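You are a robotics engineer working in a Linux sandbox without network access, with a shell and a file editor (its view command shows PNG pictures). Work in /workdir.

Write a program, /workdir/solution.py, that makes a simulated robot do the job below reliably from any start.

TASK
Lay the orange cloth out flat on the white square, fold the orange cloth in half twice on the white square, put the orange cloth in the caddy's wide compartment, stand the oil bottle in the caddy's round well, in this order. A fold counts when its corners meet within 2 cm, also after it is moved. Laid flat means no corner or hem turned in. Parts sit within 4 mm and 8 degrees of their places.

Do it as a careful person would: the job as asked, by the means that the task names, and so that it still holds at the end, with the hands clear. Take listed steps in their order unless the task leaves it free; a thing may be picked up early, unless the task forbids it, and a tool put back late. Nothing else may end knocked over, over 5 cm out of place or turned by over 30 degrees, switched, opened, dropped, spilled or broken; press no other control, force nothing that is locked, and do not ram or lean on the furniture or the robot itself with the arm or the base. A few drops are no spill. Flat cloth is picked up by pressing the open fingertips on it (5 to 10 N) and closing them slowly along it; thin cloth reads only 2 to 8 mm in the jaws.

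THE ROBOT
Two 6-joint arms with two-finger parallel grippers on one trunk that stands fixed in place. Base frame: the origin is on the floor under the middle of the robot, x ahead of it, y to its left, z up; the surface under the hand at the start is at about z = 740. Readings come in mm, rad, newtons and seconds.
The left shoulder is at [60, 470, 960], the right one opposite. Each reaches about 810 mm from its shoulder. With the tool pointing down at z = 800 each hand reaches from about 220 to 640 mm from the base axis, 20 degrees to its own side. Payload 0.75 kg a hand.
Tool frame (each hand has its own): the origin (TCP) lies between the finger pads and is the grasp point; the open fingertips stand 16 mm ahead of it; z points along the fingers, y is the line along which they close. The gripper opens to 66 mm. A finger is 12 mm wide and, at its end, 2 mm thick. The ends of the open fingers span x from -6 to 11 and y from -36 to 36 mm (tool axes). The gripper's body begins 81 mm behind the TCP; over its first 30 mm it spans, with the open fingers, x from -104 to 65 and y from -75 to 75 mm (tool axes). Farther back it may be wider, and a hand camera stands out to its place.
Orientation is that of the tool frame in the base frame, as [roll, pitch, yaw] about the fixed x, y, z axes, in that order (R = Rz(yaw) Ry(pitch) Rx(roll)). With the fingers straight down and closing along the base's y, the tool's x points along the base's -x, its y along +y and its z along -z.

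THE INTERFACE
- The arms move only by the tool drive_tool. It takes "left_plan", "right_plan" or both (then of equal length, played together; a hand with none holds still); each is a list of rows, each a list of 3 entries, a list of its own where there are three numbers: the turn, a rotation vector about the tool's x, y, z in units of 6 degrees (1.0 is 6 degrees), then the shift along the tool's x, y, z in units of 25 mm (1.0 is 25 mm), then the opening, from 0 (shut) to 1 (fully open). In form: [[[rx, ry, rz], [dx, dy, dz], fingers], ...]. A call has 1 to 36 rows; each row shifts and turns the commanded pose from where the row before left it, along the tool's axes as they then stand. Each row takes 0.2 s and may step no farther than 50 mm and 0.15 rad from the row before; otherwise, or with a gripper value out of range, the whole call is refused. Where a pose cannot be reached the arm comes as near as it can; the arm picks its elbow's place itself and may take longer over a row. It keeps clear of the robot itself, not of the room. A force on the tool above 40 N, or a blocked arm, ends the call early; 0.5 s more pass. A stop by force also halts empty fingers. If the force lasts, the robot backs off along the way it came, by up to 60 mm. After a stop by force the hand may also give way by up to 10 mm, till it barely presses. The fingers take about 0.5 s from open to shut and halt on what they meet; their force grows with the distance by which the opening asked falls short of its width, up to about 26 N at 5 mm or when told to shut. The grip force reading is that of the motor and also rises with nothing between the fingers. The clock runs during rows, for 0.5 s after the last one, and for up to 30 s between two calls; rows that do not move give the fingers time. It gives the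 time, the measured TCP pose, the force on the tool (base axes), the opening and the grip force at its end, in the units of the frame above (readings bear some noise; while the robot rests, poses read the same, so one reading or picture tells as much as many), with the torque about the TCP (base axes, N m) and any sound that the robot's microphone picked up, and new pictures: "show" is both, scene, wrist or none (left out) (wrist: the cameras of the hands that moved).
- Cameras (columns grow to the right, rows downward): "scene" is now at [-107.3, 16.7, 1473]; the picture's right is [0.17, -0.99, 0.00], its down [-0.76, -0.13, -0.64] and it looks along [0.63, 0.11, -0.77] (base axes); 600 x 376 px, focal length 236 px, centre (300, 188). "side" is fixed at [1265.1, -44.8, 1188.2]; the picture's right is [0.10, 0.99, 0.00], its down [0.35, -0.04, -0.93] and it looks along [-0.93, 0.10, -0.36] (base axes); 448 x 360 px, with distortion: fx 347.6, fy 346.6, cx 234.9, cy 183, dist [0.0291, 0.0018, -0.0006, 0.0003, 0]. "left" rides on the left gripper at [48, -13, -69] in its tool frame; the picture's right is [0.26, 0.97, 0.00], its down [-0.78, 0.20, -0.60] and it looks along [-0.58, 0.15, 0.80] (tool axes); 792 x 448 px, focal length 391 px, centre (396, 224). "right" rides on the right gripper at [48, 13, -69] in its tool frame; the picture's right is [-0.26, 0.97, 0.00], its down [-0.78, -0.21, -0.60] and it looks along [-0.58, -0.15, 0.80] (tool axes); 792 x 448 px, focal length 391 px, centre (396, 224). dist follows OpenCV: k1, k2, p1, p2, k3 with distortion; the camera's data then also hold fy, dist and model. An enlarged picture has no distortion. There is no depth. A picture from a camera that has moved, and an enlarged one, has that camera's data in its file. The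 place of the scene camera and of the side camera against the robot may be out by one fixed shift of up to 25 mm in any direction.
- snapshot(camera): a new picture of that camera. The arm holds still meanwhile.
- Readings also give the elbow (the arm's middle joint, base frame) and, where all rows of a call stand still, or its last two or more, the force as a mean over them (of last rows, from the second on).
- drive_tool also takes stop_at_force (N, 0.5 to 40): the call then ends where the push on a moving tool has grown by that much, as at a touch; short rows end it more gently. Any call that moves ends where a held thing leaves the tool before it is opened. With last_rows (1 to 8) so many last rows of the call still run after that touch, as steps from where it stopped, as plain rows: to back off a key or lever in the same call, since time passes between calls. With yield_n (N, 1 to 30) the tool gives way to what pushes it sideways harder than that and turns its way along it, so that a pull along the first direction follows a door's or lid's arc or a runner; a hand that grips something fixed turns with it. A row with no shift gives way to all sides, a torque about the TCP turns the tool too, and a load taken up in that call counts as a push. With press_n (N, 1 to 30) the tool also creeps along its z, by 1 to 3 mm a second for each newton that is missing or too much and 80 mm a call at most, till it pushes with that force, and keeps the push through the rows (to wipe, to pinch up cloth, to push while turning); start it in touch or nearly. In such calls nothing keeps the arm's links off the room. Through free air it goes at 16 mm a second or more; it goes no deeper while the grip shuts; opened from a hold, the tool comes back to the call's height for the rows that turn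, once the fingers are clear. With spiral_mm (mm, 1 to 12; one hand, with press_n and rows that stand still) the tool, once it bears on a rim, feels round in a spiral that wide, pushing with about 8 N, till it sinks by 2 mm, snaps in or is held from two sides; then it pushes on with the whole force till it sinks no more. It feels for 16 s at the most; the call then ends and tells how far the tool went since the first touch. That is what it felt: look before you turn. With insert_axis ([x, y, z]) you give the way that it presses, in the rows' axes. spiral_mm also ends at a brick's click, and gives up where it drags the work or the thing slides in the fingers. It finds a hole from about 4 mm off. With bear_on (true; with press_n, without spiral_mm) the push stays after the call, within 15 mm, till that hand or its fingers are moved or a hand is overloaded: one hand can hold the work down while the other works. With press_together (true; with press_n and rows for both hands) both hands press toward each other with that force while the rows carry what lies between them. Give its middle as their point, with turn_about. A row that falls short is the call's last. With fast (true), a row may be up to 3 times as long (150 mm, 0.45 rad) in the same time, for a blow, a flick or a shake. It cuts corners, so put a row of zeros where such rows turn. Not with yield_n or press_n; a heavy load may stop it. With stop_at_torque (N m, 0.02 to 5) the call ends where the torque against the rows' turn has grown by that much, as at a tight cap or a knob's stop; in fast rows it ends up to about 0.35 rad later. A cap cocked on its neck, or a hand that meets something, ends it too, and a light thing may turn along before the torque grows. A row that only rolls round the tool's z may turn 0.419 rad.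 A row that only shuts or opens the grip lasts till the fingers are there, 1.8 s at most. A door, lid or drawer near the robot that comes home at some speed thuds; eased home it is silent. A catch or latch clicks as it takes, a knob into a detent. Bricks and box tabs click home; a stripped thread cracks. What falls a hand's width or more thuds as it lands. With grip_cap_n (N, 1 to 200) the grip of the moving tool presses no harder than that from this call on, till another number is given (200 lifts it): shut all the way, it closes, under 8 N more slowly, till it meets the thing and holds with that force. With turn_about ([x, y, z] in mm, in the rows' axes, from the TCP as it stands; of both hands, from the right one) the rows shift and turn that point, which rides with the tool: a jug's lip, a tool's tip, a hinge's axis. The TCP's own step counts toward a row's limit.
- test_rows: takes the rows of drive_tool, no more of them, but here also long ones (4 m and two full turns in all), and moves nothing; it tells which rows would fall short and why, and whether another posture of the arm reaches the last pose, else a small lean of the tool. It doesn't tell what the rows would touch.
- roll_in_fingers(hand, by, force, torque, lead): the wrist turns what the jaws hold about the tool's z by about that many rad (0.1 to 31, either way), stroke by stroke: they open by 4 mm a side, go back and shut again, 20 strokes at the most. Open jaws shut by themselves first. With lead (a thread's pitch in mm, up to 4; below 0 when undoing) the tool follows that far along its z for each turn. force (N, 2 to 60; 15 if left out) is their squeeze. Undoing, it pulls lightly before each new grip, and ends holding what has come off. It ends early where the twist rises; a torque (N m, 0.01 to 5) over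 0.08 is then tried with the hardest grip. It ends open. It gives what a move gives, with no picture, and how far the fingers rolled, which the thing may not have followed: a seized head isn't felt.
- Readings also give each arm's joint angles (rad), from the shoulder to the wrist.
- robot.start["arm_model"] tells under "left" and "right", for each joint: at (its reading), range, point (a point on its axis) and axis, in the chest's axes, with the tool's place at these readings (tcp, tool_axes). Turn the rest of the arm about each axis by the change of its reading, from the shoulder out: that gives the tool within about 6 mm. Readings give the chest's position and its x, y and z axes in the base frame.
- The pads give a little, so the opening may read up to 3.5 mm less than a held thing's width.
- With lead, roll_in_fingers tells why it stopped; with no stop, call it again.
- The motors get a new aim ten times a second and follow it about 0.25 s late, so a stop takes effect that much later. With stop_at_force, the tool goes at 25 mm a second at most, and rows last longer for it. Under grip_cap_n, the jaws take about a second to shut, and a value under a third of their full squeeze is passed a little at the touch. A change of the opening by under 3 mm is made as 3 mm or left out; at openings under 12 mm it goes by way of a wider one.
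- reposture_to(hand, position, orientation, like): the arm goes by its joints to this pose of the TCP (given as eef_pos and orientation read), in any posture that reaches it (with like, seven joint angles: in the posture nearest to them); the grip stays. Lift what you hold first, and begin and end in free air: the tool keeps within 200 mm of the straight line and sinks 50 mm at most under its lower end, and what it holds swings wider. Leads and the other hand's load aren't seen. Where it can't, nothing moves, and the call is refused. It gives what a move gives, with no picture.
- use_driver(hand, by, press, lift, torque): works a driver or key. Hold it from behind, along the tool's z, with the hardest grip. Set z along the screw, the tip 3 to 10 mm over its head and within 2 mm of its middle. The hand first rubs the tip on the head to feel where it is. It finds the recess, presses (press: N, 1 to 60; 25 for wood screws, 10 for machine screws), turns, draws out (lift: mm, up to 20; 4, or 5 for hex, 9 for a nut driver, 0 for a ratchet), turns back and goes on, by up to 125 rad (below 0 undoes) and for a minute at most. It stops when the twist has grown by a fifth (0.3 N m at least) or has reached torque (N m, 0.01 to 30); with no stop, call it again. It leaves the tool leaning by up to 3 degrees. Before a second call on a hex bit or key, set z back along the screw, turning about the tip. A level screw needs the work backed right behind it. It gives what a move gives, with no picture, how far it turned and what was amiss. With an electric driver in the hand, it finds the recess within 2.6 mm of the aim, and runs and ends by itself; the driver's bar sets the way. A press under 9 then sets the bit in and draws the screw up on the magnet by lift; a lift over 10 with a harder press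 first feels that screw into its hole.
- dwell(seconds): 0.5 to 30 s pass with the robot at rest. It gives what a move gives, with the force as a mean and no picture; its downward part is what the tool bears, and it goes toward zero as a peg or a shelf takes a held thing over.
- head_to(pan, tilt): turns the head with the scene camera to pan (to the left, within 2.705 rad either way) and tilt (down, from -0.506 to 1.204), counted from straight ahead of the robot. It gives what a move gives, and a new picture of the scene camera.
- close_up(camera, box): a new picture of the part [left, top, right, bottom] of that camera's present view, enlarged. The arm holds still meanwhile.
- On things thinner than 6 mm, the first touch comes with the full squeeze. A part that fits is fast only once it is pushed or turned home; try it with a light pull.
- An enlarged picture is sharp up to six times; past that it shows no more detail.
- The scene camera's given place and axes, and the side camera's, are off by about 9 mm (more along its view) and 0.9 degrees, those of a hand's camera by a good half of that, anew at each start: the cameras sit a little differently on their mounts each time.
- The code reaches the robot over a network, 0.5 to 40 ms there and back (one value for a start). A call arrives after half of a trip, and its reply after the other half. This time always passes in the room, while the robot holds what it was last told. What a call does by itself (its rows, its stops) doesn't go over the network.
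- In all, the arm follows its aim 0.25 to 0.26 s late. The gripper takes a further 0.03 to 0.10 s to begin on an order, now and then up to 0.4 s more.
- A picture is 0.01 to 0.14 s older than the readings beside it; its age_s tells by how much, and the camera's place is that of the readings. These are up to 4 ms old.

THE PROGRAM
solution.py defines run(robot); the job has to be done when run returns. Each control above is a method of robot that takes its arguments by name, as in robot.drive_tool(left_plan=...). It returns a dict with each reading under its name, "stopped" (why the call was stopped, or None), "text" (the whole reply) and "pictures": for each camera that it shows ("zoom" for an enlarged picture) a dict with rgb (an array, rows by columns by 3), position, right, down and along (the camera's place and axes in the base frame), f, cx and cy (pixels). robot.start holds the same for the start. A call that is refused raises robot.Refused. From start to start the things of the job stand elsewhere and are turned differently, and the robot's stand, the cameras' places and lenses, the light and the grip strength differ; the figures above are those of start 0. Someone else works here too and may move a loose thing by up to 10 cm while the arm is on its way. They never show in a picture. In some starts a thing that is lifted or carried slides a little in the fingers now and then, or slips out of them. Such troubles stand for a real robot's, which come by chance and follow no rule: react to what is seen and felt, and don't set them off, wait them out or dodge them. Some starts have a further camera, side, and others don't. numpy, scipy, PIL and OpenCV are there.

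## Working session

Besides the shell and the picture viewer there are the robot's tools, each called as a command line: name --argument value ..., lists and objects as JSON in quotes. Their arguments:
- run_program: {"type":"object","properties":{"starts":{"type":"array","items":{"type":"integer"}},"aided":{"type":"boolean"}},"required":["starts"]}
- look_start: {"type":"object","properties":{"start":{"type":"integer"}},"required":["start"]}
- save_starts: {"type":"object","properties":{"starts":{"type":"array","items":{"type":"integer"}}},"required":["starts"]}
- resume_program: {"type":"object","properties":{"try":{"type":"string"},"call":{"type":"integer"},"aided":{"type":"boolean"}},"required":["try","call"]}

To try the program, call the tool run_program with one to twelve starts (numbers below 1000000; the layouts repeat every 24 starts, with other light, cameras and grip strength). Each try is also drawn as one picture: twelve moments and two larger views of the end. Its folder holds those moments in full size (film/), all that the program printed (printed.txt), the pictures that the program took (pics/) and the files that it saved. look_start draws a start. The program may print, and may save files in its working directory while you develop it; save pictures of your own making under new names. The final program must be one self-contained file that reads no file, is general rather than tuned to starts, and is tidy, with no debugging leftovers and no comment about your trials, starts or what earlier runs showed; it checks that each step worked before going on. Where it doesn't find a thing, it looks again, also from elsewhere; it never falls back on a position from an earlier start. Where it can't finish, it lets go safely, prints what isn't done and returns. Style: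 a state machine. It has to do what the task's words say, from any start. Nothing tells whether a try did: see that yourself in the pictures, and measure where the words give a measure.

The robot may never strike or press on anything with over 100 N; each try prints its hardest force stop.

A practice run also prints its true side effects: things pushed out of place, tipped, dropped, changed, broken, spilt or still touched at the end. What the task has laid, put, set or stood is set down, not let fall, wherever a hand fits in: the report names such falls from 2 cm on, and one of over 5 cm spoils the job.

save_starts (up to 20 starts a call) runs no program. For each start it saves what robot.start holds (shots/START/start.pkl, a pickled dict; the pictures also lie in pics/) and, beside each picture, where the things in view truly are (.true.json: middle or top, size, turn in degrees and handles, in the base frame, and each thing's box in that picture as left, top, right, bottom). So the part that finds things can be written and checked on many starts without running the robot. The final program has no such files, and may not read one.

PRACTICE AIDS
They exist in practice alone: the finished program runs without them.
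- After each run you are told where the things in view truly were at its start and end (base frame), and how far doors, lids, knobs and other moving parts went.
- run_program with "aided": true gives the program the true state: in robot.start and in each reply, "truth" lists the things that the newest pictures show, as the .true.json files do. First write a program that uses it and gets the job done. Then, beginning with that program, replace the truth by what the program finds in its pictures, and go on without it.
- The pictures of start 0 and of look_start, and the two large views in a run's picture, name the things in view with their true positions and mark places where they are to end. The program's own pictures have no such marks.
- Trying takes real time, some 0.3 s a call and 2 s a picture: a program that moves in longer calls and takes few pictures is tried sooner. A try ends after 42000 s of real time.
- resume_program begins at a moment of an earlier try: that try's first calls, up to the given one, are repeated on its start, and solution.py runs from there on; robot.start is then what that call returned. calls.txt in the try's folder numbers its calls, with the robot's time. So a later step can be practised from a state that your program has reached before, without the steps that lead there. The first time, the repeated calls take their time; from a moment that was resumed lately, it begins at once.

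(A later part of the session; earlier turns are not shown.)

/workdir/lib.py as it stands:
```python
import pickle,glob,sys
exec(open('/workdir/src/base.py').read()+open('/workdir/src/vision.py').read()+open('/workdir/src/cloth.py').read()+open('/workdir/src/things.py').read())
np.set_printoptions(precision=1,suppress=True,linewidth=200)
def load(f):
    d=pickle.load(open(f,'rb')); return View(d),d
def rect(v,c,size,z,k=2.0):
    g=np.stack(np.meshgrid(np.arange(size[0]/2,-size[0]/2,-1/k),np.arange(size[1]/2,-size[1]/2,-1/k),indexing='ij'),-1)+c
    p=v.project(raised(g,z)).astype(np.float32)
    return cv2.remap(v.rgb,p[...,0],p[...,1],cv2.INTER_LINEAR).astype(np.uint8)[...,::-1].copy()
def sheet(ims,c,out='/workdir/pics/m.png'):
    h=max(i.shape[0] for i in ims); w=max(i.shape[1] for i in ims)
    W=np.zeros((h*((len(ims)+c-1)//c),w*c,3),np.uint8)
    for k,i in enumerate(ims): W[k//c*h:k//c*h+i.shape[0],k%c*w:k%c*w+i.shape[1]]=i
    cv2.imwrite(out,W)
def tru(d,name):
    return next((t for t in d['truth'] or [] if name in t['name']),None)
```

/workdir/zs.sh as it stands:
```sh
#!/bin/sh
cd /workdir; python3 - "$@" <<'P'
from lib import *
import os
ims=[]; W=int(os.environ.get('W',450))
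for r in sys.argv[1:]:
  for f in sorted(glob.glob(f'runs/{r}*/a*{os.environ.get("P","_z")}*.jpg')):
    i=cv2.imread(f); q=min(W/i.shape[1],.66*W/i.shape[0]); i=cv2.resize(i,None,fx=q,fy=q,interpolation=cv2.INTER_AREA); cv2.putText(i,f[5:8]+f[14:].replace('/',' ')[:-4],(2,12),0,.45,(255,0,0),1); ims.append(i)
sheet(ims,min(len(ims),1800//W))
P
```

```bash
cd /workdir; P=wside W=600 ./zs.sh 057; cp pics/m.png pics/m1.png; P=wtop W=600 ./zs.sh 057; cp pics/m.png pics/m2.png; P=quarter_z W=450 ./zs.sh 057; cp pics/m.png pics/m3.png
```

```text
(no output)
```

View /workdir/pics/m1.png

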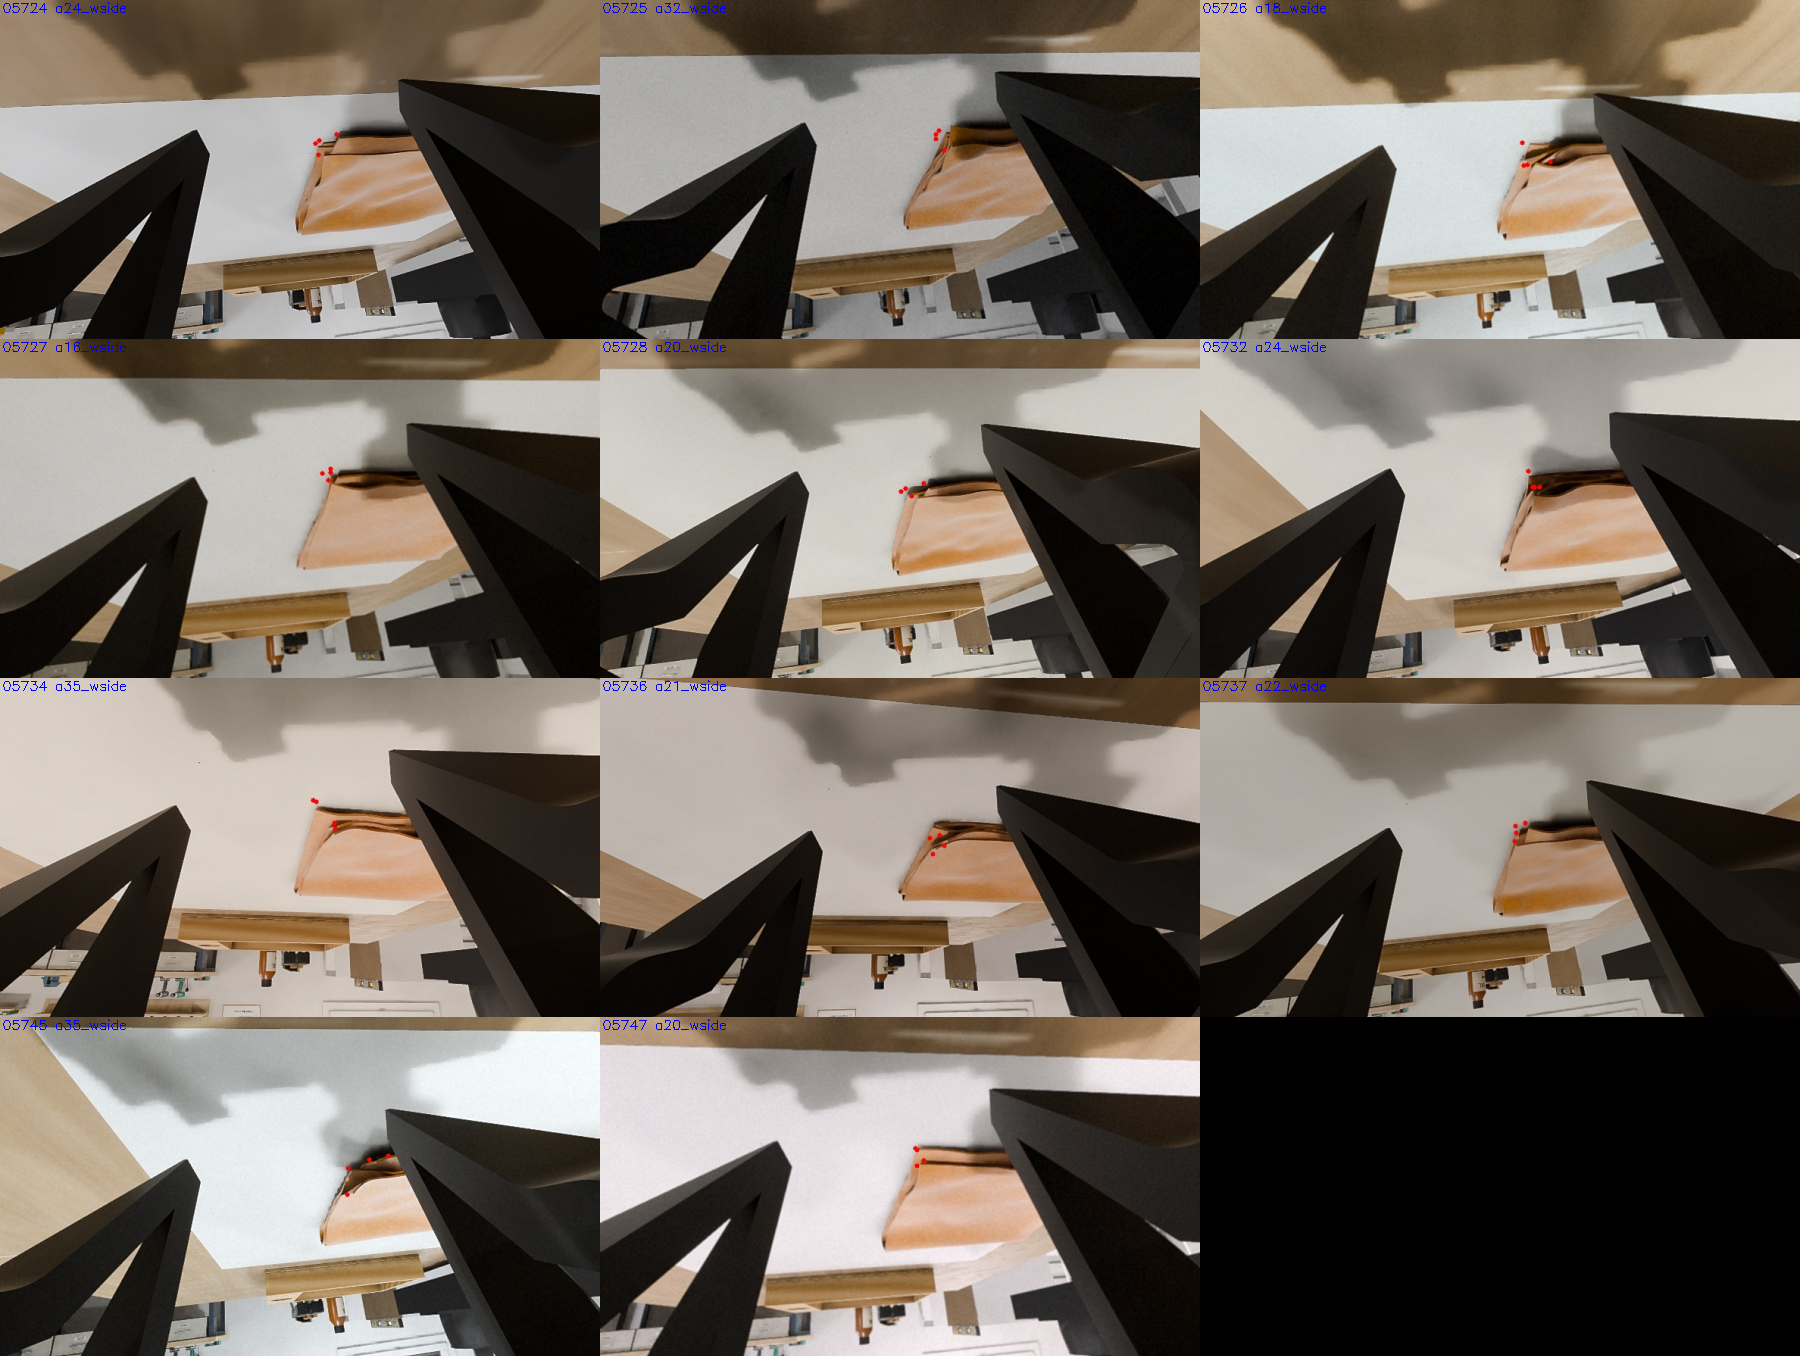

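View /workdir/pics/m2.png

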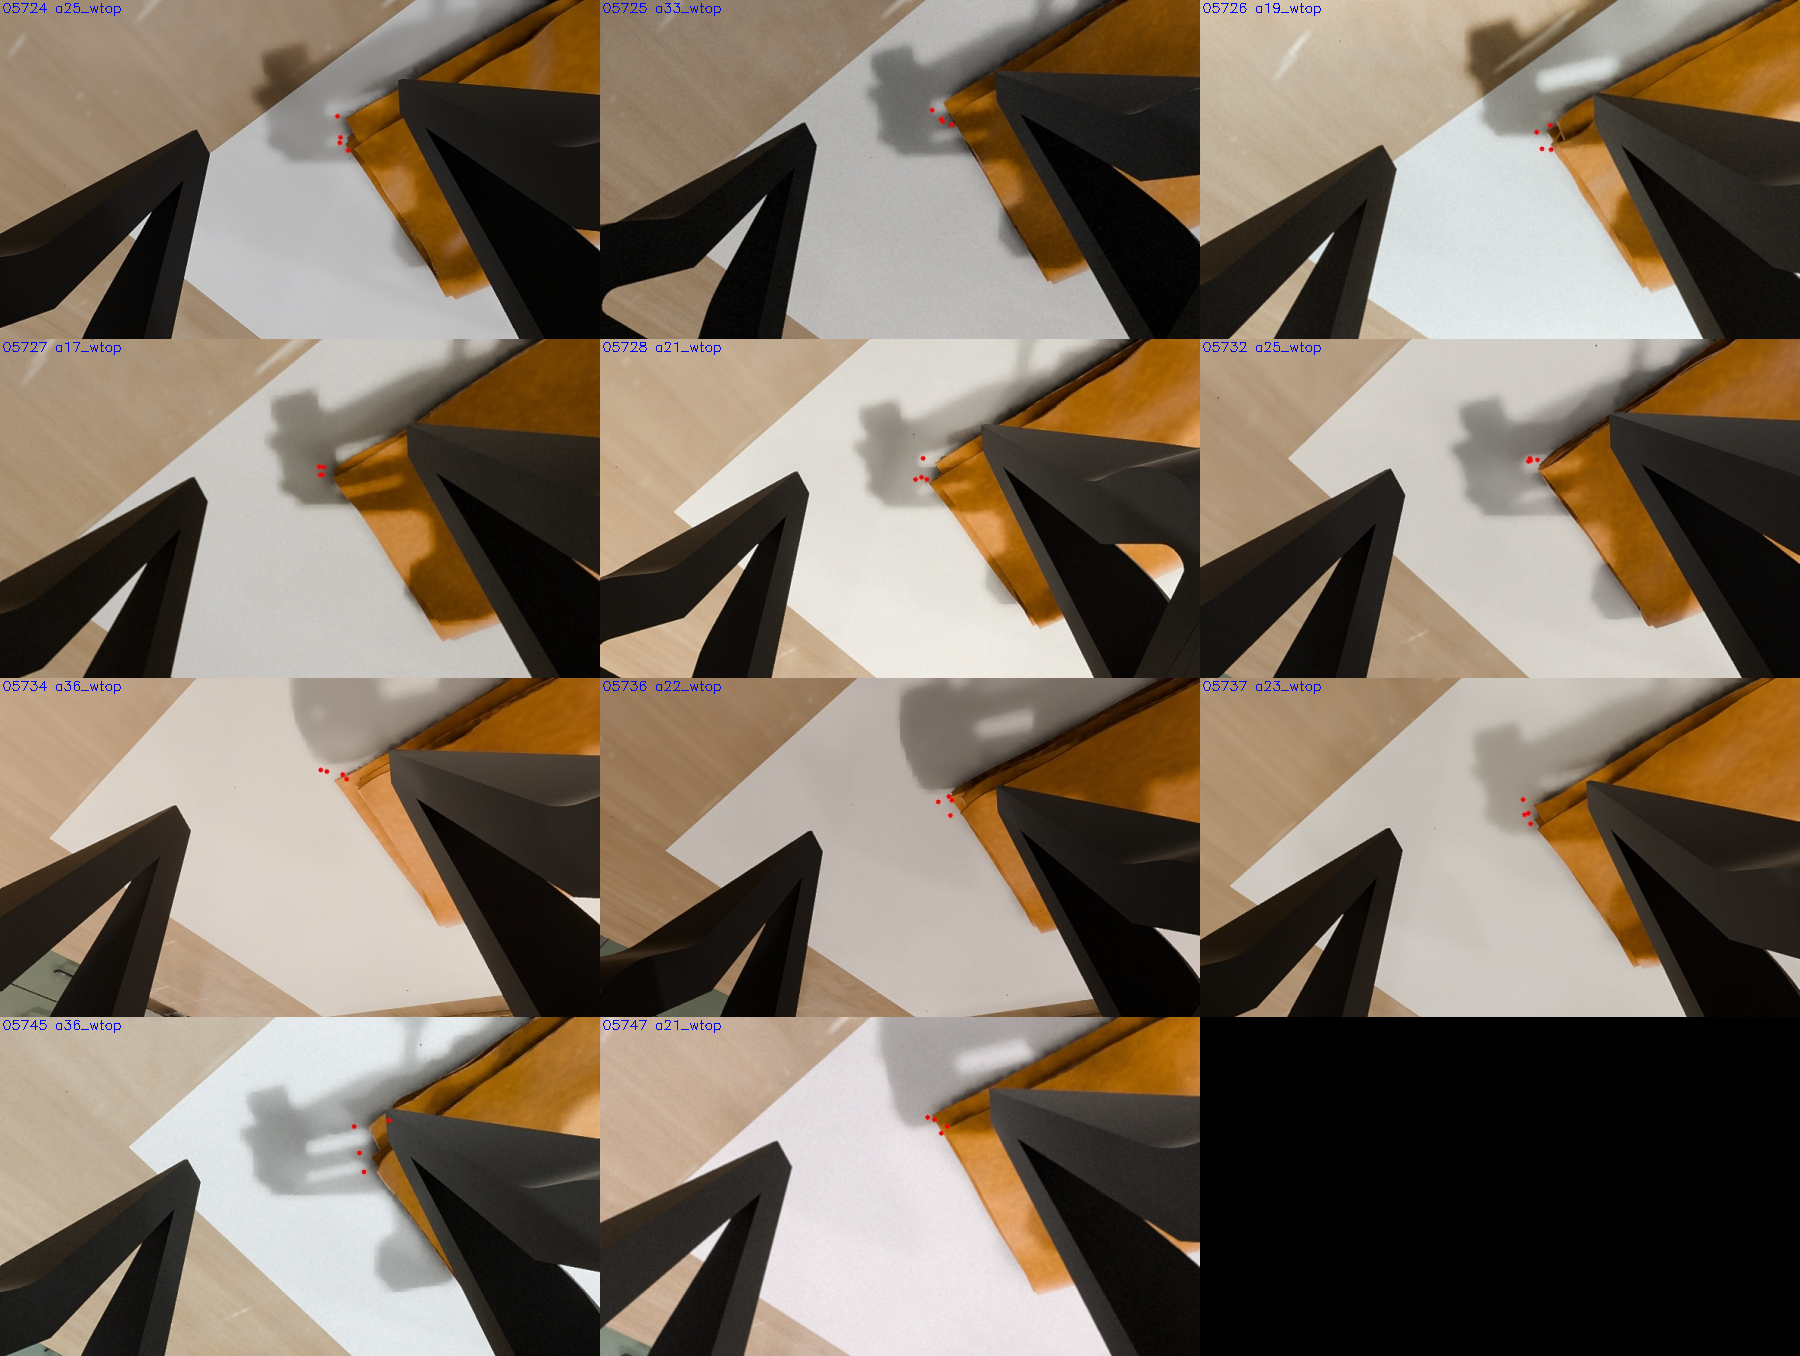

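```bash
cd /workdir; for s in 24 25 26 27 28 32 34 36 37 45 47; do echo "== $s: $(grep -A14 '## take_spine' runs/057_start$s/log.txt | grep 'scoop<' | grep -v 'w46\|w4[0-9]\.\|w3[0-9]\.' | sed 's/.* w//' | tr '\n' ' ')"; done; grep -A40 '## take_spine' runs/057_start47/log.txt | cut -c1-170; grep -A22 '## take_spine' runs/057_start24/log.txt | cut -c1-170
```

```text
== 24: 4.0 
== 25: 4.0 
== 26: 4.9 
== 27: 3.1 3.1 5.1 
== 28: 2.9 1.9 3.6 
== 32: 4.9 
== 34: 9.2 
== 36: 2.0 0.0 3.4 2.5 0.0 3.9 
== 37: 5.4 
== 45: 2.6 3.2 1.9 3.5 
== 47: 4.0 
## take_spine 205.4 call 134
LOOK 24 caddy_take_spine None [[552, -116, 746], [548, -116, 744], [554, -126, 743], [552, -121, 741]] (0.27, 758.0) real 1663
   well [ 98.8 330.1] yaw 0.01 covered 0
  scoop<take_spine         t=209.7 | l [485.7  53.3 766.5] lag[-1.4  1.8 -0.8] F[-10   8   6] w45.8
  press_on<scoop           t=210.8 | l [486.9  51.3 756.8] lag[-0.   1.8 -0.5] F[ 1  2 10] w45.0
  scoop<take_spine         t=212.1 | l [490.7  29.8 757.4] lag[5.2 5.3 0.1] F[-12  10   7] w45.8
  scoop<take_spine         t=213.0 | l [484.8  20.4 764.2] lag[-0.4  0.6 -5.1] F[-1 -1 -8] w45.8
  scoop<take_spine         t=214.9 | l [484.3   7.7 778. ] lag[-0.1  1.8 -5. ] F[10 -6 -7] w4.0
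## stow_cloth 214.9 call 140
  stow_cloth<<module>      t=215.9 | l [486.7  36.8 774. ] lag[ 0.6  1.  -4. ] F[ 14 -10  -7] w4.0
LOOK 25 hang None [[554, -98, 747], [548, -101, 744], [553, -111, 743], [551, -106, 741]] (0.25, 786.0) real 1731
   hand->corners {'left': [139, 140, 151, 146]}
  put_down<stow_cloth      t=221.8 | l [564.1 413.5 769.3] lag[ 1.   0.5 -4.7] F[18 -2 -5] w3.8
## check_stowed 223.7 call 144
LOOK 26 check_stowed None [[645, 286, 754], [639, 284, 752], [637, 265, 749], [635, 269, 747]] (0.26, 765.0) real 1834
   SPREAD check_stowed [4, 6, 16, 19, 20, 23]
REL check_stowed {'Tr': [2, -4, 2], 'Tl': [4, 15, 5], 'Bl': [10, 17, 7]} max 23
LOOK 27 caddy_check_stowed None [[645, 286, 754], [639, 284, 752], [637, 265, 749], [635, 269, 747]] (0.26, 765.0) real 1835
   well [ 98.8 330.1] yaw 0.01 covered 9
LOOK 28 stowed None [[645, 286, 754], [639, 284, 752], [637, 265, 749], [635, 269, 747]] (0.26, 765.0) real 1836
   SPREAD check_stowed [4, 6, 16, 19, 20, 23]
REL check_stowed {'Tr': [2, -4, 2], 'Tl': [4, 15, 5], 'Bl': [10, 17, 7]} max 23
END <bound method Job.take_bottle of <<run_path>.Exp2 object at 0x7f26df1ed010>> 226.4 [True, True, True, False]
## take_spine 248.8 call 151
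LOOK 28 caddy_take_spine None [[471, -91, 741], [470, -85, 745], [465, -102, 745], [474, -88, 742]] (0.27, 761.0) real 1995
   well [ 98.3 331. ] yaw 0.02 covered 0
  scoop<take_spine         t=253.2 | l [408.2  61.7 766.9] lag[ 0.2  1.4 -0.4] F[-6  6  5] w45.5
  press_on<scoop           t=254.4 | l [408.8  59.4 756.6] lag[ 0.8  1.  -0.7] F[ 2  0 10] w44.8
  scoop<take_spine         t=255.8 | l [408.2  35.7 756.4] lag[ 0.6  2.3 -0.6] F[-7  8  5] w45.5
  scoop<take_spine         t=256.7 | l [407.8  30.4 767. ] lag[ 0.3  1.8 -2. ] F[ 0  1 -7] w45.5
  scoop<take_spine         t=258.6 | l [406.7  15.8 781.2] lag[-0.6  1.1 -1.5] F[ 2 -2 -8] w4.0
## stow_cloth 258.6 call 157
  stow_cloth<<module>      t=259.6 | l [409.3  45.7 777.6] lag[ 1.6  1.1 -0.4] F[10 -8 -8] w4.0
LOOK 29 hang None [[470, -80, 741], [470, -75, 745], [464, -92, 745], [473, -78, 742]] (0.24, 787.0) real 2042
   hand->corners {'left': [143, 138, 150, 142]}
  put_down<stow_cloth      t=265.7 | l [425.7 454.7 774.2] lag[0.8 0.4 0.2] F[ 8  0 -7] w4.0
## check_stowed 267.7 call 161
LOOK 30 check_stowed None [[498, 333, 747], [495, 333, 752], [491, 320, 752], [499, 333, 748]] (0.26, 769.0) real 2116
   SPREAD check_stowed [1, 5, 5, 13, 15, 15]
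REL check_stowed {'Tr': [1, 0, 1], 'Tl': [-7, -13, 5], 'Bl': [-3, 0, 5]} max 15
LOOK 31 caddy_check_stowed None [[498, 333, 747], [495, 333, 752], [491, 320, 752], [499, 333, 748]] (0.26, 769.0) real 2117
   well [ 98.3 330.8] yaw 0.02 covered 9
LOOK 32 stowed None [[498, 333, 747], [495, 333, 752], [491, 320, 752], [499, 333, 748]] (0.26, 769.0) real 2117
   SPREAD check_stowed [1, 5, 5, 13, 15, 15]
REL check_stowed {'Tr': [1, 0, 1], 'Tl': [-7, -13, 5], 'Bl': [-3, 0, 5]} max 15
END <bound method Job.take_bottle of <<run_path>.Exp2 object at 0x7f256f285010>> 269.8 [True, True, True, False]
```

```bash
cd /workdir; P='[0-9]_stowed' W=450 ./zs.sh 057; cp pics/m.png pics/m4.png; python3 -c "
import cv2,numpy as np
a=cv2.imread('pics/m3.png'); b=cv2.imread('pics/m4.png'); w=max(a.shape[1],b.shape[1])
p=lambda i: np.pad(i,((0,0),(0,w-i.shape[1]),(0,0)))
cv2.imwrite('pics/m.png',np.vstack([p(a),p(b)]))"
```

```text
(no output)
```

View /workdir/pics/m.png

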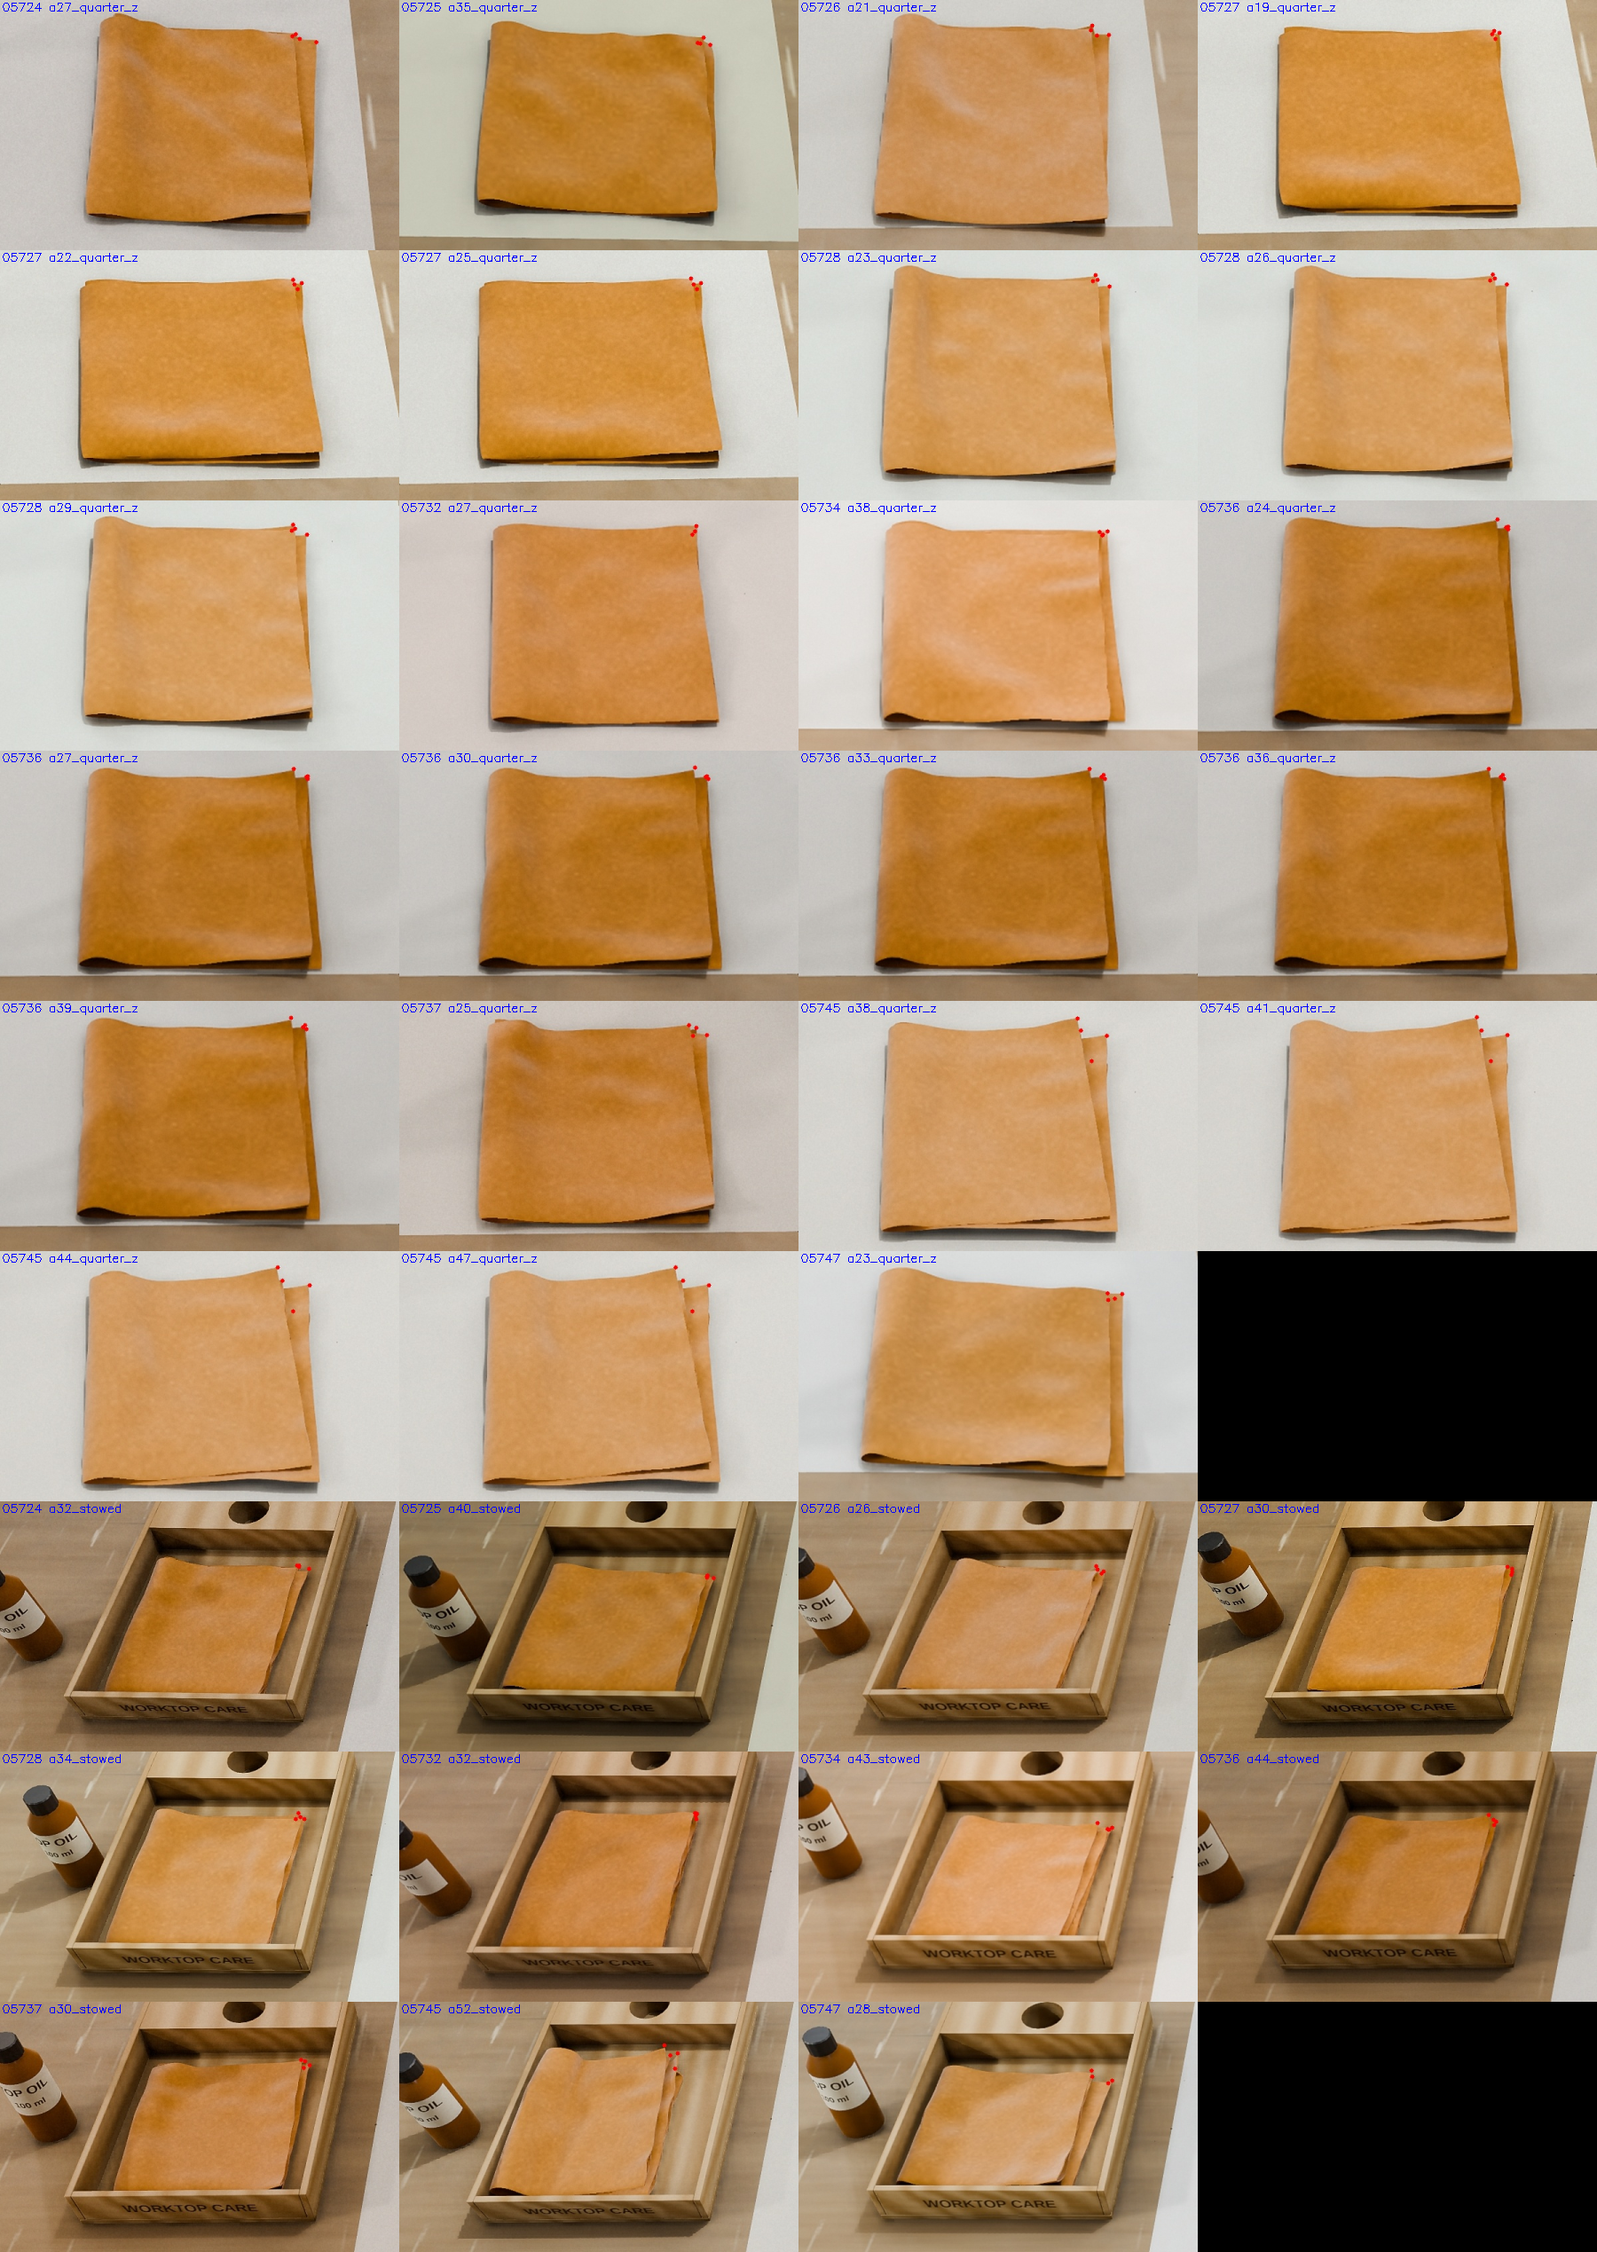

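```bash
cd /workdir; for s in 45 33 34; do echo == $s; grep -E '^##|^LOOK.*(survey|check_half)|sheet sides|PINCH' runs/057_start$s/log.txt | grep -v '## survey' | sed 's/real [0-9]*//; s/call [0-9]*//' | cut -c1-210 | awk '/take_apex/{f=1} f' | tail -48; done 2>&1 | head -120
```

```text
== 45
   sheet sides [315.9 288.2 305.  290.8] fill 1.004 gaps [ 0.1 11.2  0.8  4. ] cuts [1.3 8.9 1.2 2.8] wav [1.7 3.1 1.1 2.6] yaw -0.03 mid [44.  -0.4]
## smooth_corners 217.8 
LOOK 22 survey area 0.97 [[603, 144, 741], [583, -137, 749], [281, -132, 741], [299, 161, 748]] (0.95, 752.0) 
   sheet sides [313.4 282.8 303.  291.4] fill 1.003 gaps [ 0.4  5.  -0.9  3.6] cuts [1.3 1.5 1.8 2.8] wav [2.  4.  0.9 2. ] yaw -0.03 mid [42.5 -0.8]
## take_hem 226.1 
  PINCH [('l', [309.0, 154.0], 'yaw 0.66 tilt 0.00 askew 0.00 op 30', 2), ('r', [291.0, -124.0], 'yaw 2.29 tilt 0.15 askew 0.00 op 30', 1)]
LOOK 23 survey area 0.97 [[603, 146, 741], [582, -138, 749], [281, -131, 741], [307, 156, 751]] (0.96, 754.0) 
   sheet sides [308.9 285.1 301.  282.2] fill 0.997 gaps [-3.   4.9 -1.8  8.3] cuts [2.4 1.5 1.6 8. ] wav [1.9 3.5 1.5 3.4] yaw -0.03 mid [42.6 -1.5]
## take_hem 243.5 
  PINCH [('l', [315.0, 145.0], 'yaw 0.59 tilt 0.00 askew 0.00 op 30', 1), ('r', [291.0, -124.0], 'yaw 2.26 tilt 0.18 askew 0.00 op 30', 2)]
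## lay_away 255.0 
LOOK 24 survey area 0.98 [[601, 146, 741], [582, -138, 749], [282, -131, 741], [303, 153, 741]] (0.96, 752.0) 
   sheet sides [318.1 285.4 304.2 284.8] fill 0.994 gaps [ 5.5  5.7 -2.4 10.5] cuts [2.5 2.2 2.2 7. ] wav [0.9 3.6 1.3 4.2] yaw -0.02 mid [38.5 -2.3]
## smooth_corners 264.5 
LOOK 25 survey area 0.97 [[596, 145, 741], [579, -136, 748], [282, -131, 741], [296, 158, 741]] (0.94, 751.0) 
   sheet sides [314.7 280.8 299.3 285.2] fill 0.998 gaps [ 5.2  5.5 -1.2  0.8] cuts [2.7 2.  1.2 1.6] wav [1.7 4.4 2.2 4.4] yaw -0.03 mid [37.7 -2. ]
## take_hem 282.8 
  PINCH [('l', [302.0, 148.0], 'yaw -2.41 tilt 0.17 askew 0.00 op 30', 3), ('r', [291.0, -121.0], 'yaw 2.36 tilt 0.18 askew 0.00 op 30', 0)]
## lay_away 294.7 
LOOK 27 survey area 0.99 [[281, 143, 751], [285, -146, 741], [582, -146, 756], [575, 125, 756]] (0.96, 756.0) 
   sheet sides [306.2 293.6 308.9 290.5] fill 0.999 gaps [ 2.4 -0.2 15.3 -0.8] cuts [ 1.3  3.  15.4  1.4] wav [1.4 2.7 1.4 3.6] yaw -0.01 mid [ 39.3 -14. ]
## smooth_corners 306.6 
LOOK 28 survey area 0.98 [[281, 143, 750], [285, -146, 741], [585, -153, 749], [588, 138, 752]] (0.96, 752.0) 
   sheet sides [303.1 285.1 306.7 290.7] fill 1.001 gaps [ 2.8 -6.6 -3.5 -1.2] cuts [2.2 0.  0.1 1.3] wav [1.4 1.9 2.6 3.4] yaw -0.01 mid [ 37.9 -13.7]
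## tug 314.8 
LOOK 29 survey area 1.01 [[260, 146, 750], [267, -146, 741], [575, -145, 750], [571, 148, 752]] (0.98, 752.0) 
   sheet sides [310.6 289.9 307.9 296.9] fill 1.002 gaps [ 2.5 -4.6 -2.8 -0.3] cuts [2.2 0.7 0.  1.7] wav [0.6 2.4 1.1 3.2] yaw 0.01 mid [21.7 -8. ]
## fold_once 323.9 
  PINCH [('l', [420.0, 139.0], 'yaw 1.58 tilt -0.00 askew 0.00 op 40', 142), ('r', [423.0, -132.0], 'yaw 1.60 tilt 0.00 askew 0.00 op 40', 138)]
## fold_twice 341.0 
LOOK 31 check_half area 0.47 [[486, 190, 741], [468, -95, 745], [487, -105, 753], [489, 186, 755]] (0.48, 764.0) 
   sheet sides [149.7 278.4 136.8 297. ] fill 0.998 gaps [ -0.1  -4.1 -16.5   8.6] cuts [1.1 0.4 0.1 5.6] wav [ 1.8  3.3 15.   5.2] yaw -0.04 mid [18.2 29.7]
## pat_corner 353.1 
   sheet sides [179.4 151.9 164.1 148.8] fill 1.014 gaps [ 1.2 15.9  3.6  0.5] cuts [ 1.5 12.4  3.7  2.7] wav [1.8 6.3 0.4 2. ] yaw 0.02 mid [ 11.3 -47.8]
## check_quarter 378.2 
   sheet sides [174.3 153.2 165.3 149.1] fill 1.010 gaps [ 0.4 14.5  3.7  0.3] cuts [ 1.6 12.2  3.6  1.7] wav [1.5 5.3 0.6 1. ] yaw 0.01 mid [  5.9 -44.2]
## take_spine 378.2 
## check_quarter 389.7 
   sheet sides [174.3 148.2 171.6 149. ] fill 1.012 gaps [-0.2 14.2  2.9  2.9] cuts [ 2.2 12.   4.9  1.5] wav [1.9 8.7 0.8 1.3] yaw 0.01 mid [  5.5 -45. ]
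## take_spine 393.4 
## check_quarter 405.2 
   sheet sides [171.6 152.9 170.4 149.1] fill 1.011 gaps [-2.3 15.8  2.4  3.6] cuts [ 2.2 12.3  6.   2.3] wav [1.5 7.8 0.6 1.7] yaw 0.03 mid [  5.5 -44.9]
## take_spine 408.7 
## check_quarter 420.2 
   sheet sides [172.3 150.6 174.5 148.7] fill 1.009 gaps [-1.7 14.1  3.9  4.2] cuts [ 1.5 12.1  5.1  1.8] wav [2.2 8.3 0.6 1.9] yaw 0.03 mid [  5.3 -44.9]
## take_spine 423.8 
## stow_cloth 433.2 
## check_stowed 441.9 
== 33
## take_apex 53.6 
   sheet sides [356.9  92.4 284.5 344.2] fill 0.969 gaps [34.8 -3.  -2.3 -0.2] cuts [31.3  9.3  5.3  0.3] wav [1.9 8.5 2.9 3.6] yaw 1.01 mid [8.  0.2]
  PINCH [('l', [383.0, 37.0], 'yaw -1.57 tilt 0.07 askew 0.00 op 30', 2)]
## lay_toward 66.5 
LOOK 8 survey area 0.36 [[602, -63, 748], [574, 22, 741], [564, -145, 756], [309, -97, 747]] (0.36, 771.0) 
## take_tip 99.5 
  PINCH [('r', [319.0, -93.0], 'yaw 1.95 tilt 0.00 askew 0.00 op 30', 2)]
## take_tail 118.5 
## drop_anchor 118.5 
## take_tip 120.6 
  PINCH [('r', [474.0, -26.0], 'yaw -0.16 tilt 0.28 askew 0.41 op 30', 6)]
## take_tail 137.7 
  PINCH [('l', [342.0, 11.0], 'yaw -0.62 tilt 0.00 askew 0.00 op 36', 27)]
## take_apex 153.9 
  PINCH [('l', [444.0, 9.0], 'yaw -1.57 tilt 0.23 askew 0.00 op 30', 6)]
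## lay_toward 161.8 
LOOK 18 survey area 0.51 [[318, 197, 762], [329, -69, 746], [312, 189, 741], [586, 193, 761]] (0.49, 767.0) 
## take_tip 195.4 
  PINCH [('r', [317.0, 189.0], 'yaw 1.06 tilt 0.74 askew 0.00 op 30', 10)]
## take_tail 213.3 
## drop_anchor 213.3 
## take_tip 215.4 
  PINCH [('r', [453.0, -102.0], 'yaw 0.04 tilt 0.00 askew 0.00 op 30', 5)]
## take_tip 234.6 
  PINCH [('r', [409.0, 20.0], 'yaw -0.20 tilt 0.32 askew 0.00 op 38', 14)]
## take_tail 251.9 
  PINCH [('l', [351.0, -13.0], 'yaw -2.21 tilt 0.06 askew 0.00 op 36', 10)]
## take_apex 268.1 
  PINCH [('l', [420.0, -19.0], 'yaw -1.03 tilt 0.37 askew 0.00 op 30', 3)]
## lay_toward 278.6 
LOOK 30 survey area 0.79 [[313, 157, 742], [343, -85, 752], [564, -114, 755], [614, 168, 741]] (0.79, 778.0) 
   sheet sides [234.3 294.1 280.2 263.8] fill 1.005 gaps [-2.9  5.7  9.6 -4.3] cuts [ 1.1  6.1  6.1 13.6] wav [ 1.3  4.6  1.2 16.8] yaw -0.11 mid [-76.7 -22.5]
## take_hem 303.2 
  PINCH [('l', [607.0, 154.0], 'yaw -0.70 tilt 0.27 askew 0.00 op 30', 2), ('r', [567.0, -112.0], 'yaw 0.60 tilt 0.22 askew 0.00 op 30', 13)]
## lay_toward 309.6 
LOOK 32 survey area 1.02 [[598, 208, 741], [606, -78, 753], [314, -113, 741], [298, 169, 747]] (0.99, 753.0) 
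   sheet sides [321.5 290.4 311.  296.4] fill 0.997 gaps [ 0.7 12.5  3.9  8. ] cuts [ 1.5 10.4  3.5 11. ] wav [1.1 2.4 1.1 4.1] yaw 0.09 mid [-91.5  -9.3]
## smooth_corners 324.1 
LOOK 33 survey area 1.01 [[596, 205, 741], [610, -78, 753], [314, -113, 741], [288, 175, 750]] (0.98, 753.0) 
   sheet sides [314.5 283.9 307.9 293.7] fill 0.995 gaps [0.1 3.4 4.2 3.2] cuts [1.1 2.7 3.6 8.2] wav [2.5 3.  2.2 3.9] yaw 0.09 mid [-92.6  -9.7]
## take_hem 342.9 
  PINCH [('l', [300.0, 170.0], 'yaw -2.45 tilt 0.13 askew 0.00 op 30', 9), ('r', [320.0, -104.0], 'yaw 2.47 tilt 0.14 askew 0.00 op 30', 1)]
## lay_away 355.5 
LOOK 35 survey area 0.43 [[367, 209, 755], [407, 83, 741], [406, 143, 745], [651, 182, 758]] (0.42, 771.0) 
## take_tip 371.1 
  PINCH [('r', [357.0, 65.0], 'yaw 1.89 tilt 0.36 askew 0.21 op 30', 63)]
== 34
## smooth_corners 161.7 
LOOK 17 survey area 1.01 [[638, 142, 741], [639, -147, 752], [333, -147, 748], [335, 135, 756]] (0.98, 756.0) 
   sheet sides [312.4 288.3 305.6 293.7] fill 0.995 gaps [ 3.3  2.3 -0.8 10.3] cuts [ 5.   1.7  2.4 13.6] wav [1.9 1.4 1.4 2.8] yaw 0.01 mid [-112.7  -16.3]
## smooth_corners 179.9 
LOOK 18 survey area 1.01 [[638, 142, 741], [639, -147, 752], [333, -147, 748], [337, 134, 756]] (0.97, 756.0) 
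   sheet sides [312.7 288.2 300.6 291. ] fill 0.995 gaps [ 4.   1.8 -0.4  7.9] cuts [ 5.   1.   2.6 13.3] wav [1.9 1.4 2.2 4.3] yaw 0.01 mid [-111.8  -17. ]
## take_hem 192.3 
  PINCH [('l', [630.0, 130.0], 'yaw -0.80 tilt 0.44 askew 0.00 op 30', 3), ('r', [638.0, -143.0], 'yaw 0.91 tilt 0.48 askew 0.00 op 30', 10)]
## lay_toward 198.6 
LOOK 20 survey area 1.03 [[338, 149, 752], [330, -141, 747], [642, -138, 741], [644, 152, 741]] (1.0, 752.0) 
   sheet sides [317.2 291.9 318.7 298.2] fill 0.998 gaps [ 4.2  6.3  3.9 13.5] cuts [ 4.2  4.   7.3 10. ] wav [0.9 4.5 0.6 1.3] yaw 0.00 mid [-113.1   -3.7]
## smooth_corners 212.5 
LOOK 21 survey area 1.02 [[333, 152, 750], [330, -141, 747], [640, -135, 741], [641, 151, 741]] (0.97, 750.0) 
   sheet sides [313.8 285.2 316.  297.3] fill 1.000 gaps [3.  5.5 1.8 6.4] cuts [3.7 4.1 4.1 5.2] wav [1.4 5.6 1.3 1.8] yaw 0.01 mid [-114.8   -4.1]
## take_hem 230.9 
  PINCH [('l', [338.0, 140.0], 'yaw -2.08 tilt 0.19 askew 0.00 op 30', 9), ('r', [339.0, -133.0], 'yaw 2.36 tilt 0.17 askew 0.00 op 30', 2)]
## lay_away 238.2 
LOOK 23 survey area 1.04 [[680, 154, 742], [682, -139, 741], [370, -135, 748], [375, 153, 755]] (1.0, 755.0) 
   sheet sides [319.6 293.6 317.8 294.6] fill 0.994 gaps [3.2 9.1 5.4 3.4] cuts [5.1 7.2 2.4 5.4] wav [0.6 2.  1.5 3.1] yaw 0.00 mid [-71.3  -2. ]
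## smooth_corners 250.3 
LOOK 24 survey area 1.03 [[682, 155, 741], [682, -138, 741], [370, -135, 748], [377, 153, 755]] (0.99, 755.0) 
   sheet sides [310.  283.2 311.2 294.4] fill 0.991 gaps [ 2.2  1.4 -1.1  2.1] cuts [ 5.3  2.6  2.3 -0.7] wav [1.4 1.8 2.3 5.3] yaw 0.00 mid [-73.8  -2.1]
## tug 268.6 
```

```bash
cd /workdir; sed -n '/## fold_once/,/## fold_twice/p' runs/057_start45/log.txt | cut -c1-200; sed -n '/## fold_once/,/## fold_twice/p' runs/057_start24/log.txt | cut -c1-200;  python3 - <<'P'
import cv2,numpy as np,glob
D='runs/057_start45/'
ims=[cv2.imread(glob.glob(D+p)[0]) for p in ('a29_*','a30_*','a31_*','a35_*')]
ims=[cv2.resize(i,None,fx=800/i.shape[1],fy=800/i.shape[1]) for i in ims]
h=max(i.shape[0] for i in ims); ims=[np.pad(i,((0,h-i.shape[0]),(0,0),(0,0))) for i in ims]
cv2.imwrite('pics/m.png',np.vstack([np.hstack(ims[:2]),np.hstack(ims[2:])]))
P
```

```text
## fold_once 323.9 call 214
  PINCH [('l', [420.0, 139.0], 'yaw 1.58 tilt -0.00 askew 0.00 op 40', 142), ('r', [423.0, -132.0], 'yaw 1.60 tilt 0.00 askew 0.00 op 40', 138)]
  pinch<logged_pinch       t=327.8 | l [422.5 142.4 753.1] lag[2.3 0.9 0.6] F[ 3 -1  3] w39.4 | r [ 422.3 -131.   753.3] lag[-0.6 -1.1  0.8] F[0 0 3] w38.7
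  hover<shut_on            t=328.5 | l [422.1 142.5 747.4] lag[ 1.9  1.  -0.1] F[ 0 -1  4] w39.4 | r [ 421.7 -130.9  747.8] lag[-1.2 -1.1  0.3] F[1 1 4] w38.7
  hover<shut_on            t=329.2 | l [419.4 141.8 745.2] lag[ 0.8  1.1 -2.3] F[ 4 -4  0] w39.4 | r [ 423.2 -128.5  748. ] lag[-0.7  0.5  0.5] F[-8 -8  3] w38.7
  hover<shut_on            t=330.0 | l [419.5 141.8 745.2] lag[ 0.4  1.4 -2.3] F[-2  2  2] w39.4 | r [ 422.6 -129.3  746.5] lag[-1.   0.8 -1. ] F[6 5 0] w38.7
  press_on<shut_on         t=331.1 | l [420.4 140.9 741.8] lag[1.2 0.5 1.3] F[ 4 -3 14] w39.4 | r [ 421.8 -131.1  740.2] lag[-1.8 -1.  -0.3] F[-3 -3  8] w38.7
  shut_on<pinch            t=333.0 | l [420.1 140.9 741.8] lag[0.9 0.5 1.2] F[-6  4 12] w4.2 | r [ 423.5 -130.6  739.9] lag[-0.1 -0.5  0.9] F[-3 -2 10] w2.9
  lay<fold_once            t=334.5 | l [420.2 140.5 783. ] lag[ 0.1  1.5 -2. ] F[ 2 -1 -7] w2.2 | r [ 423.1 -130.2  783.6] lag[-0.3 -1.6 -1.4] F[ 1  1 -8] w2.9
  lay<fold_once            t=336.7 | l [545.6 183.5 907.5] lag[0.6 0.1 0.5] F[-16   7  -2] w2.2 | r [544.3 -90.1 910.6] lag[-0.7  0.1  3.6] F[-11  -8  -4] w2.6
LOOK 30 hang None [[532, 187, 767], [542, -99, 771], [555, -106, 771], [557, 185, 767]] (0.08, 923.0) real 2513
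   hand->corners {'left': [141, 313, 319, 141], 'right': [313, 140, 141, 312]}
  put_down<lay             t=338.9 | l [345.8 183.4 747.9] lag[0.8 0.  0.2] F[ 8 -7 -5] w2.2 | r [344.  -90.4 747.2] lag[-1.  -0.2 -0.4] F[ 8  8 -6] w2.9
## fold_twice 341.0 call 225
## fold_once 194.1 call 117
  PINCH [('l', [474.0, 179.0], 'yaw 1.57 tilt -0.00 askew 0.00 op 40', 138), ('r', [477.0, -90.0], 'yaw 1.59 tilt 0.00 askew 0.00 op 40', 144)]
  pinch<logged_pinch       t=198.1 | l [475.5 182.5 753.5] lag[1.4 0.5 1. ] F[ 2 -1  4] w39.1 | r [476.9 -88.1 752.8] lag[ 0.3 -0.8  0.3] F[1 2 4] w39.2
  hover<shut_on            t=198.8 | l [475.2 182.6 748.7] lag[1.2 0.6 1.2] F[ 3 -1  4] w39.1 | r [476.7 -88.2 748. ] lag[ 0.1 -0.9  0.5] F[1 2 4] w39.2
  hover<shut_on            t=199.8 | l [474.7 181.8 748.7] lag[1.6 0.3 1.2] F[ 4 -3  2] w39.1 | r [477.  -87.8 746. ] lag[ 0.4 -1.2 -1.5] F[-1 -1  2] w39.2
  press_on<shut_on         t=201.1 | l [473.6 181.9 741. ] lag[0.5 0.3 0.5] F[-6  5 12] w38.9 | r [477.2 -87.5 741.1] lag[ 0.6 -0.9  0.6] F[ 1  0 10] w39.1
  shut_on<pinch            t=203.6 | l [473.3 181.4 740.6] lag[ 0.2 -0.2  0.8] F[-3  2 11] w5.0 | r [475.2 -86.8 740.9] lag[-1.4 -0.2  0.9] F[-9 -8 11] w4.1
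  lay<fold_once            t=205.1 | l [473.6 181.5 783.1] lag[ 0.3  2.1 -1.9] F[ 0  0 -7] w2.2 | r [477.5 -85.6 784.7] lag[ 2.3 -0.8 -0.3] F[ 2  2 -6] w2.2
  lay<fold_once            t=207.3 | l [544.7 193.3 907.3] lag[-0.3 -1.7  0.3] F[-16   7  -2] w2.2 | r [541.6 -76.5 898.5] lag[-3.4 -1.4 -8.5] F[ 8  6 -5] w2.2
LOOK 19 hang None [[534, -89, 758], [528, 197, 769], [543, 203, 764], [535, -84, 763]] (0.07, 922.0) real 1728
   hand->corners {'left': [316, 139, 144, 309], 'right': [141, 306, 314, 136]}
  put_down<lay             t=209.5 | l [346.7 195.7 747.4] lag[ 1.7  0.6 -0.4] F[ 7 -6 -5] w2.2 | r [343.9 -76.1 748. ] lag[-1.1 -1.   0.2] F[ 7  9 -4] w2.2
## fold_twice 211.6 call 127
```

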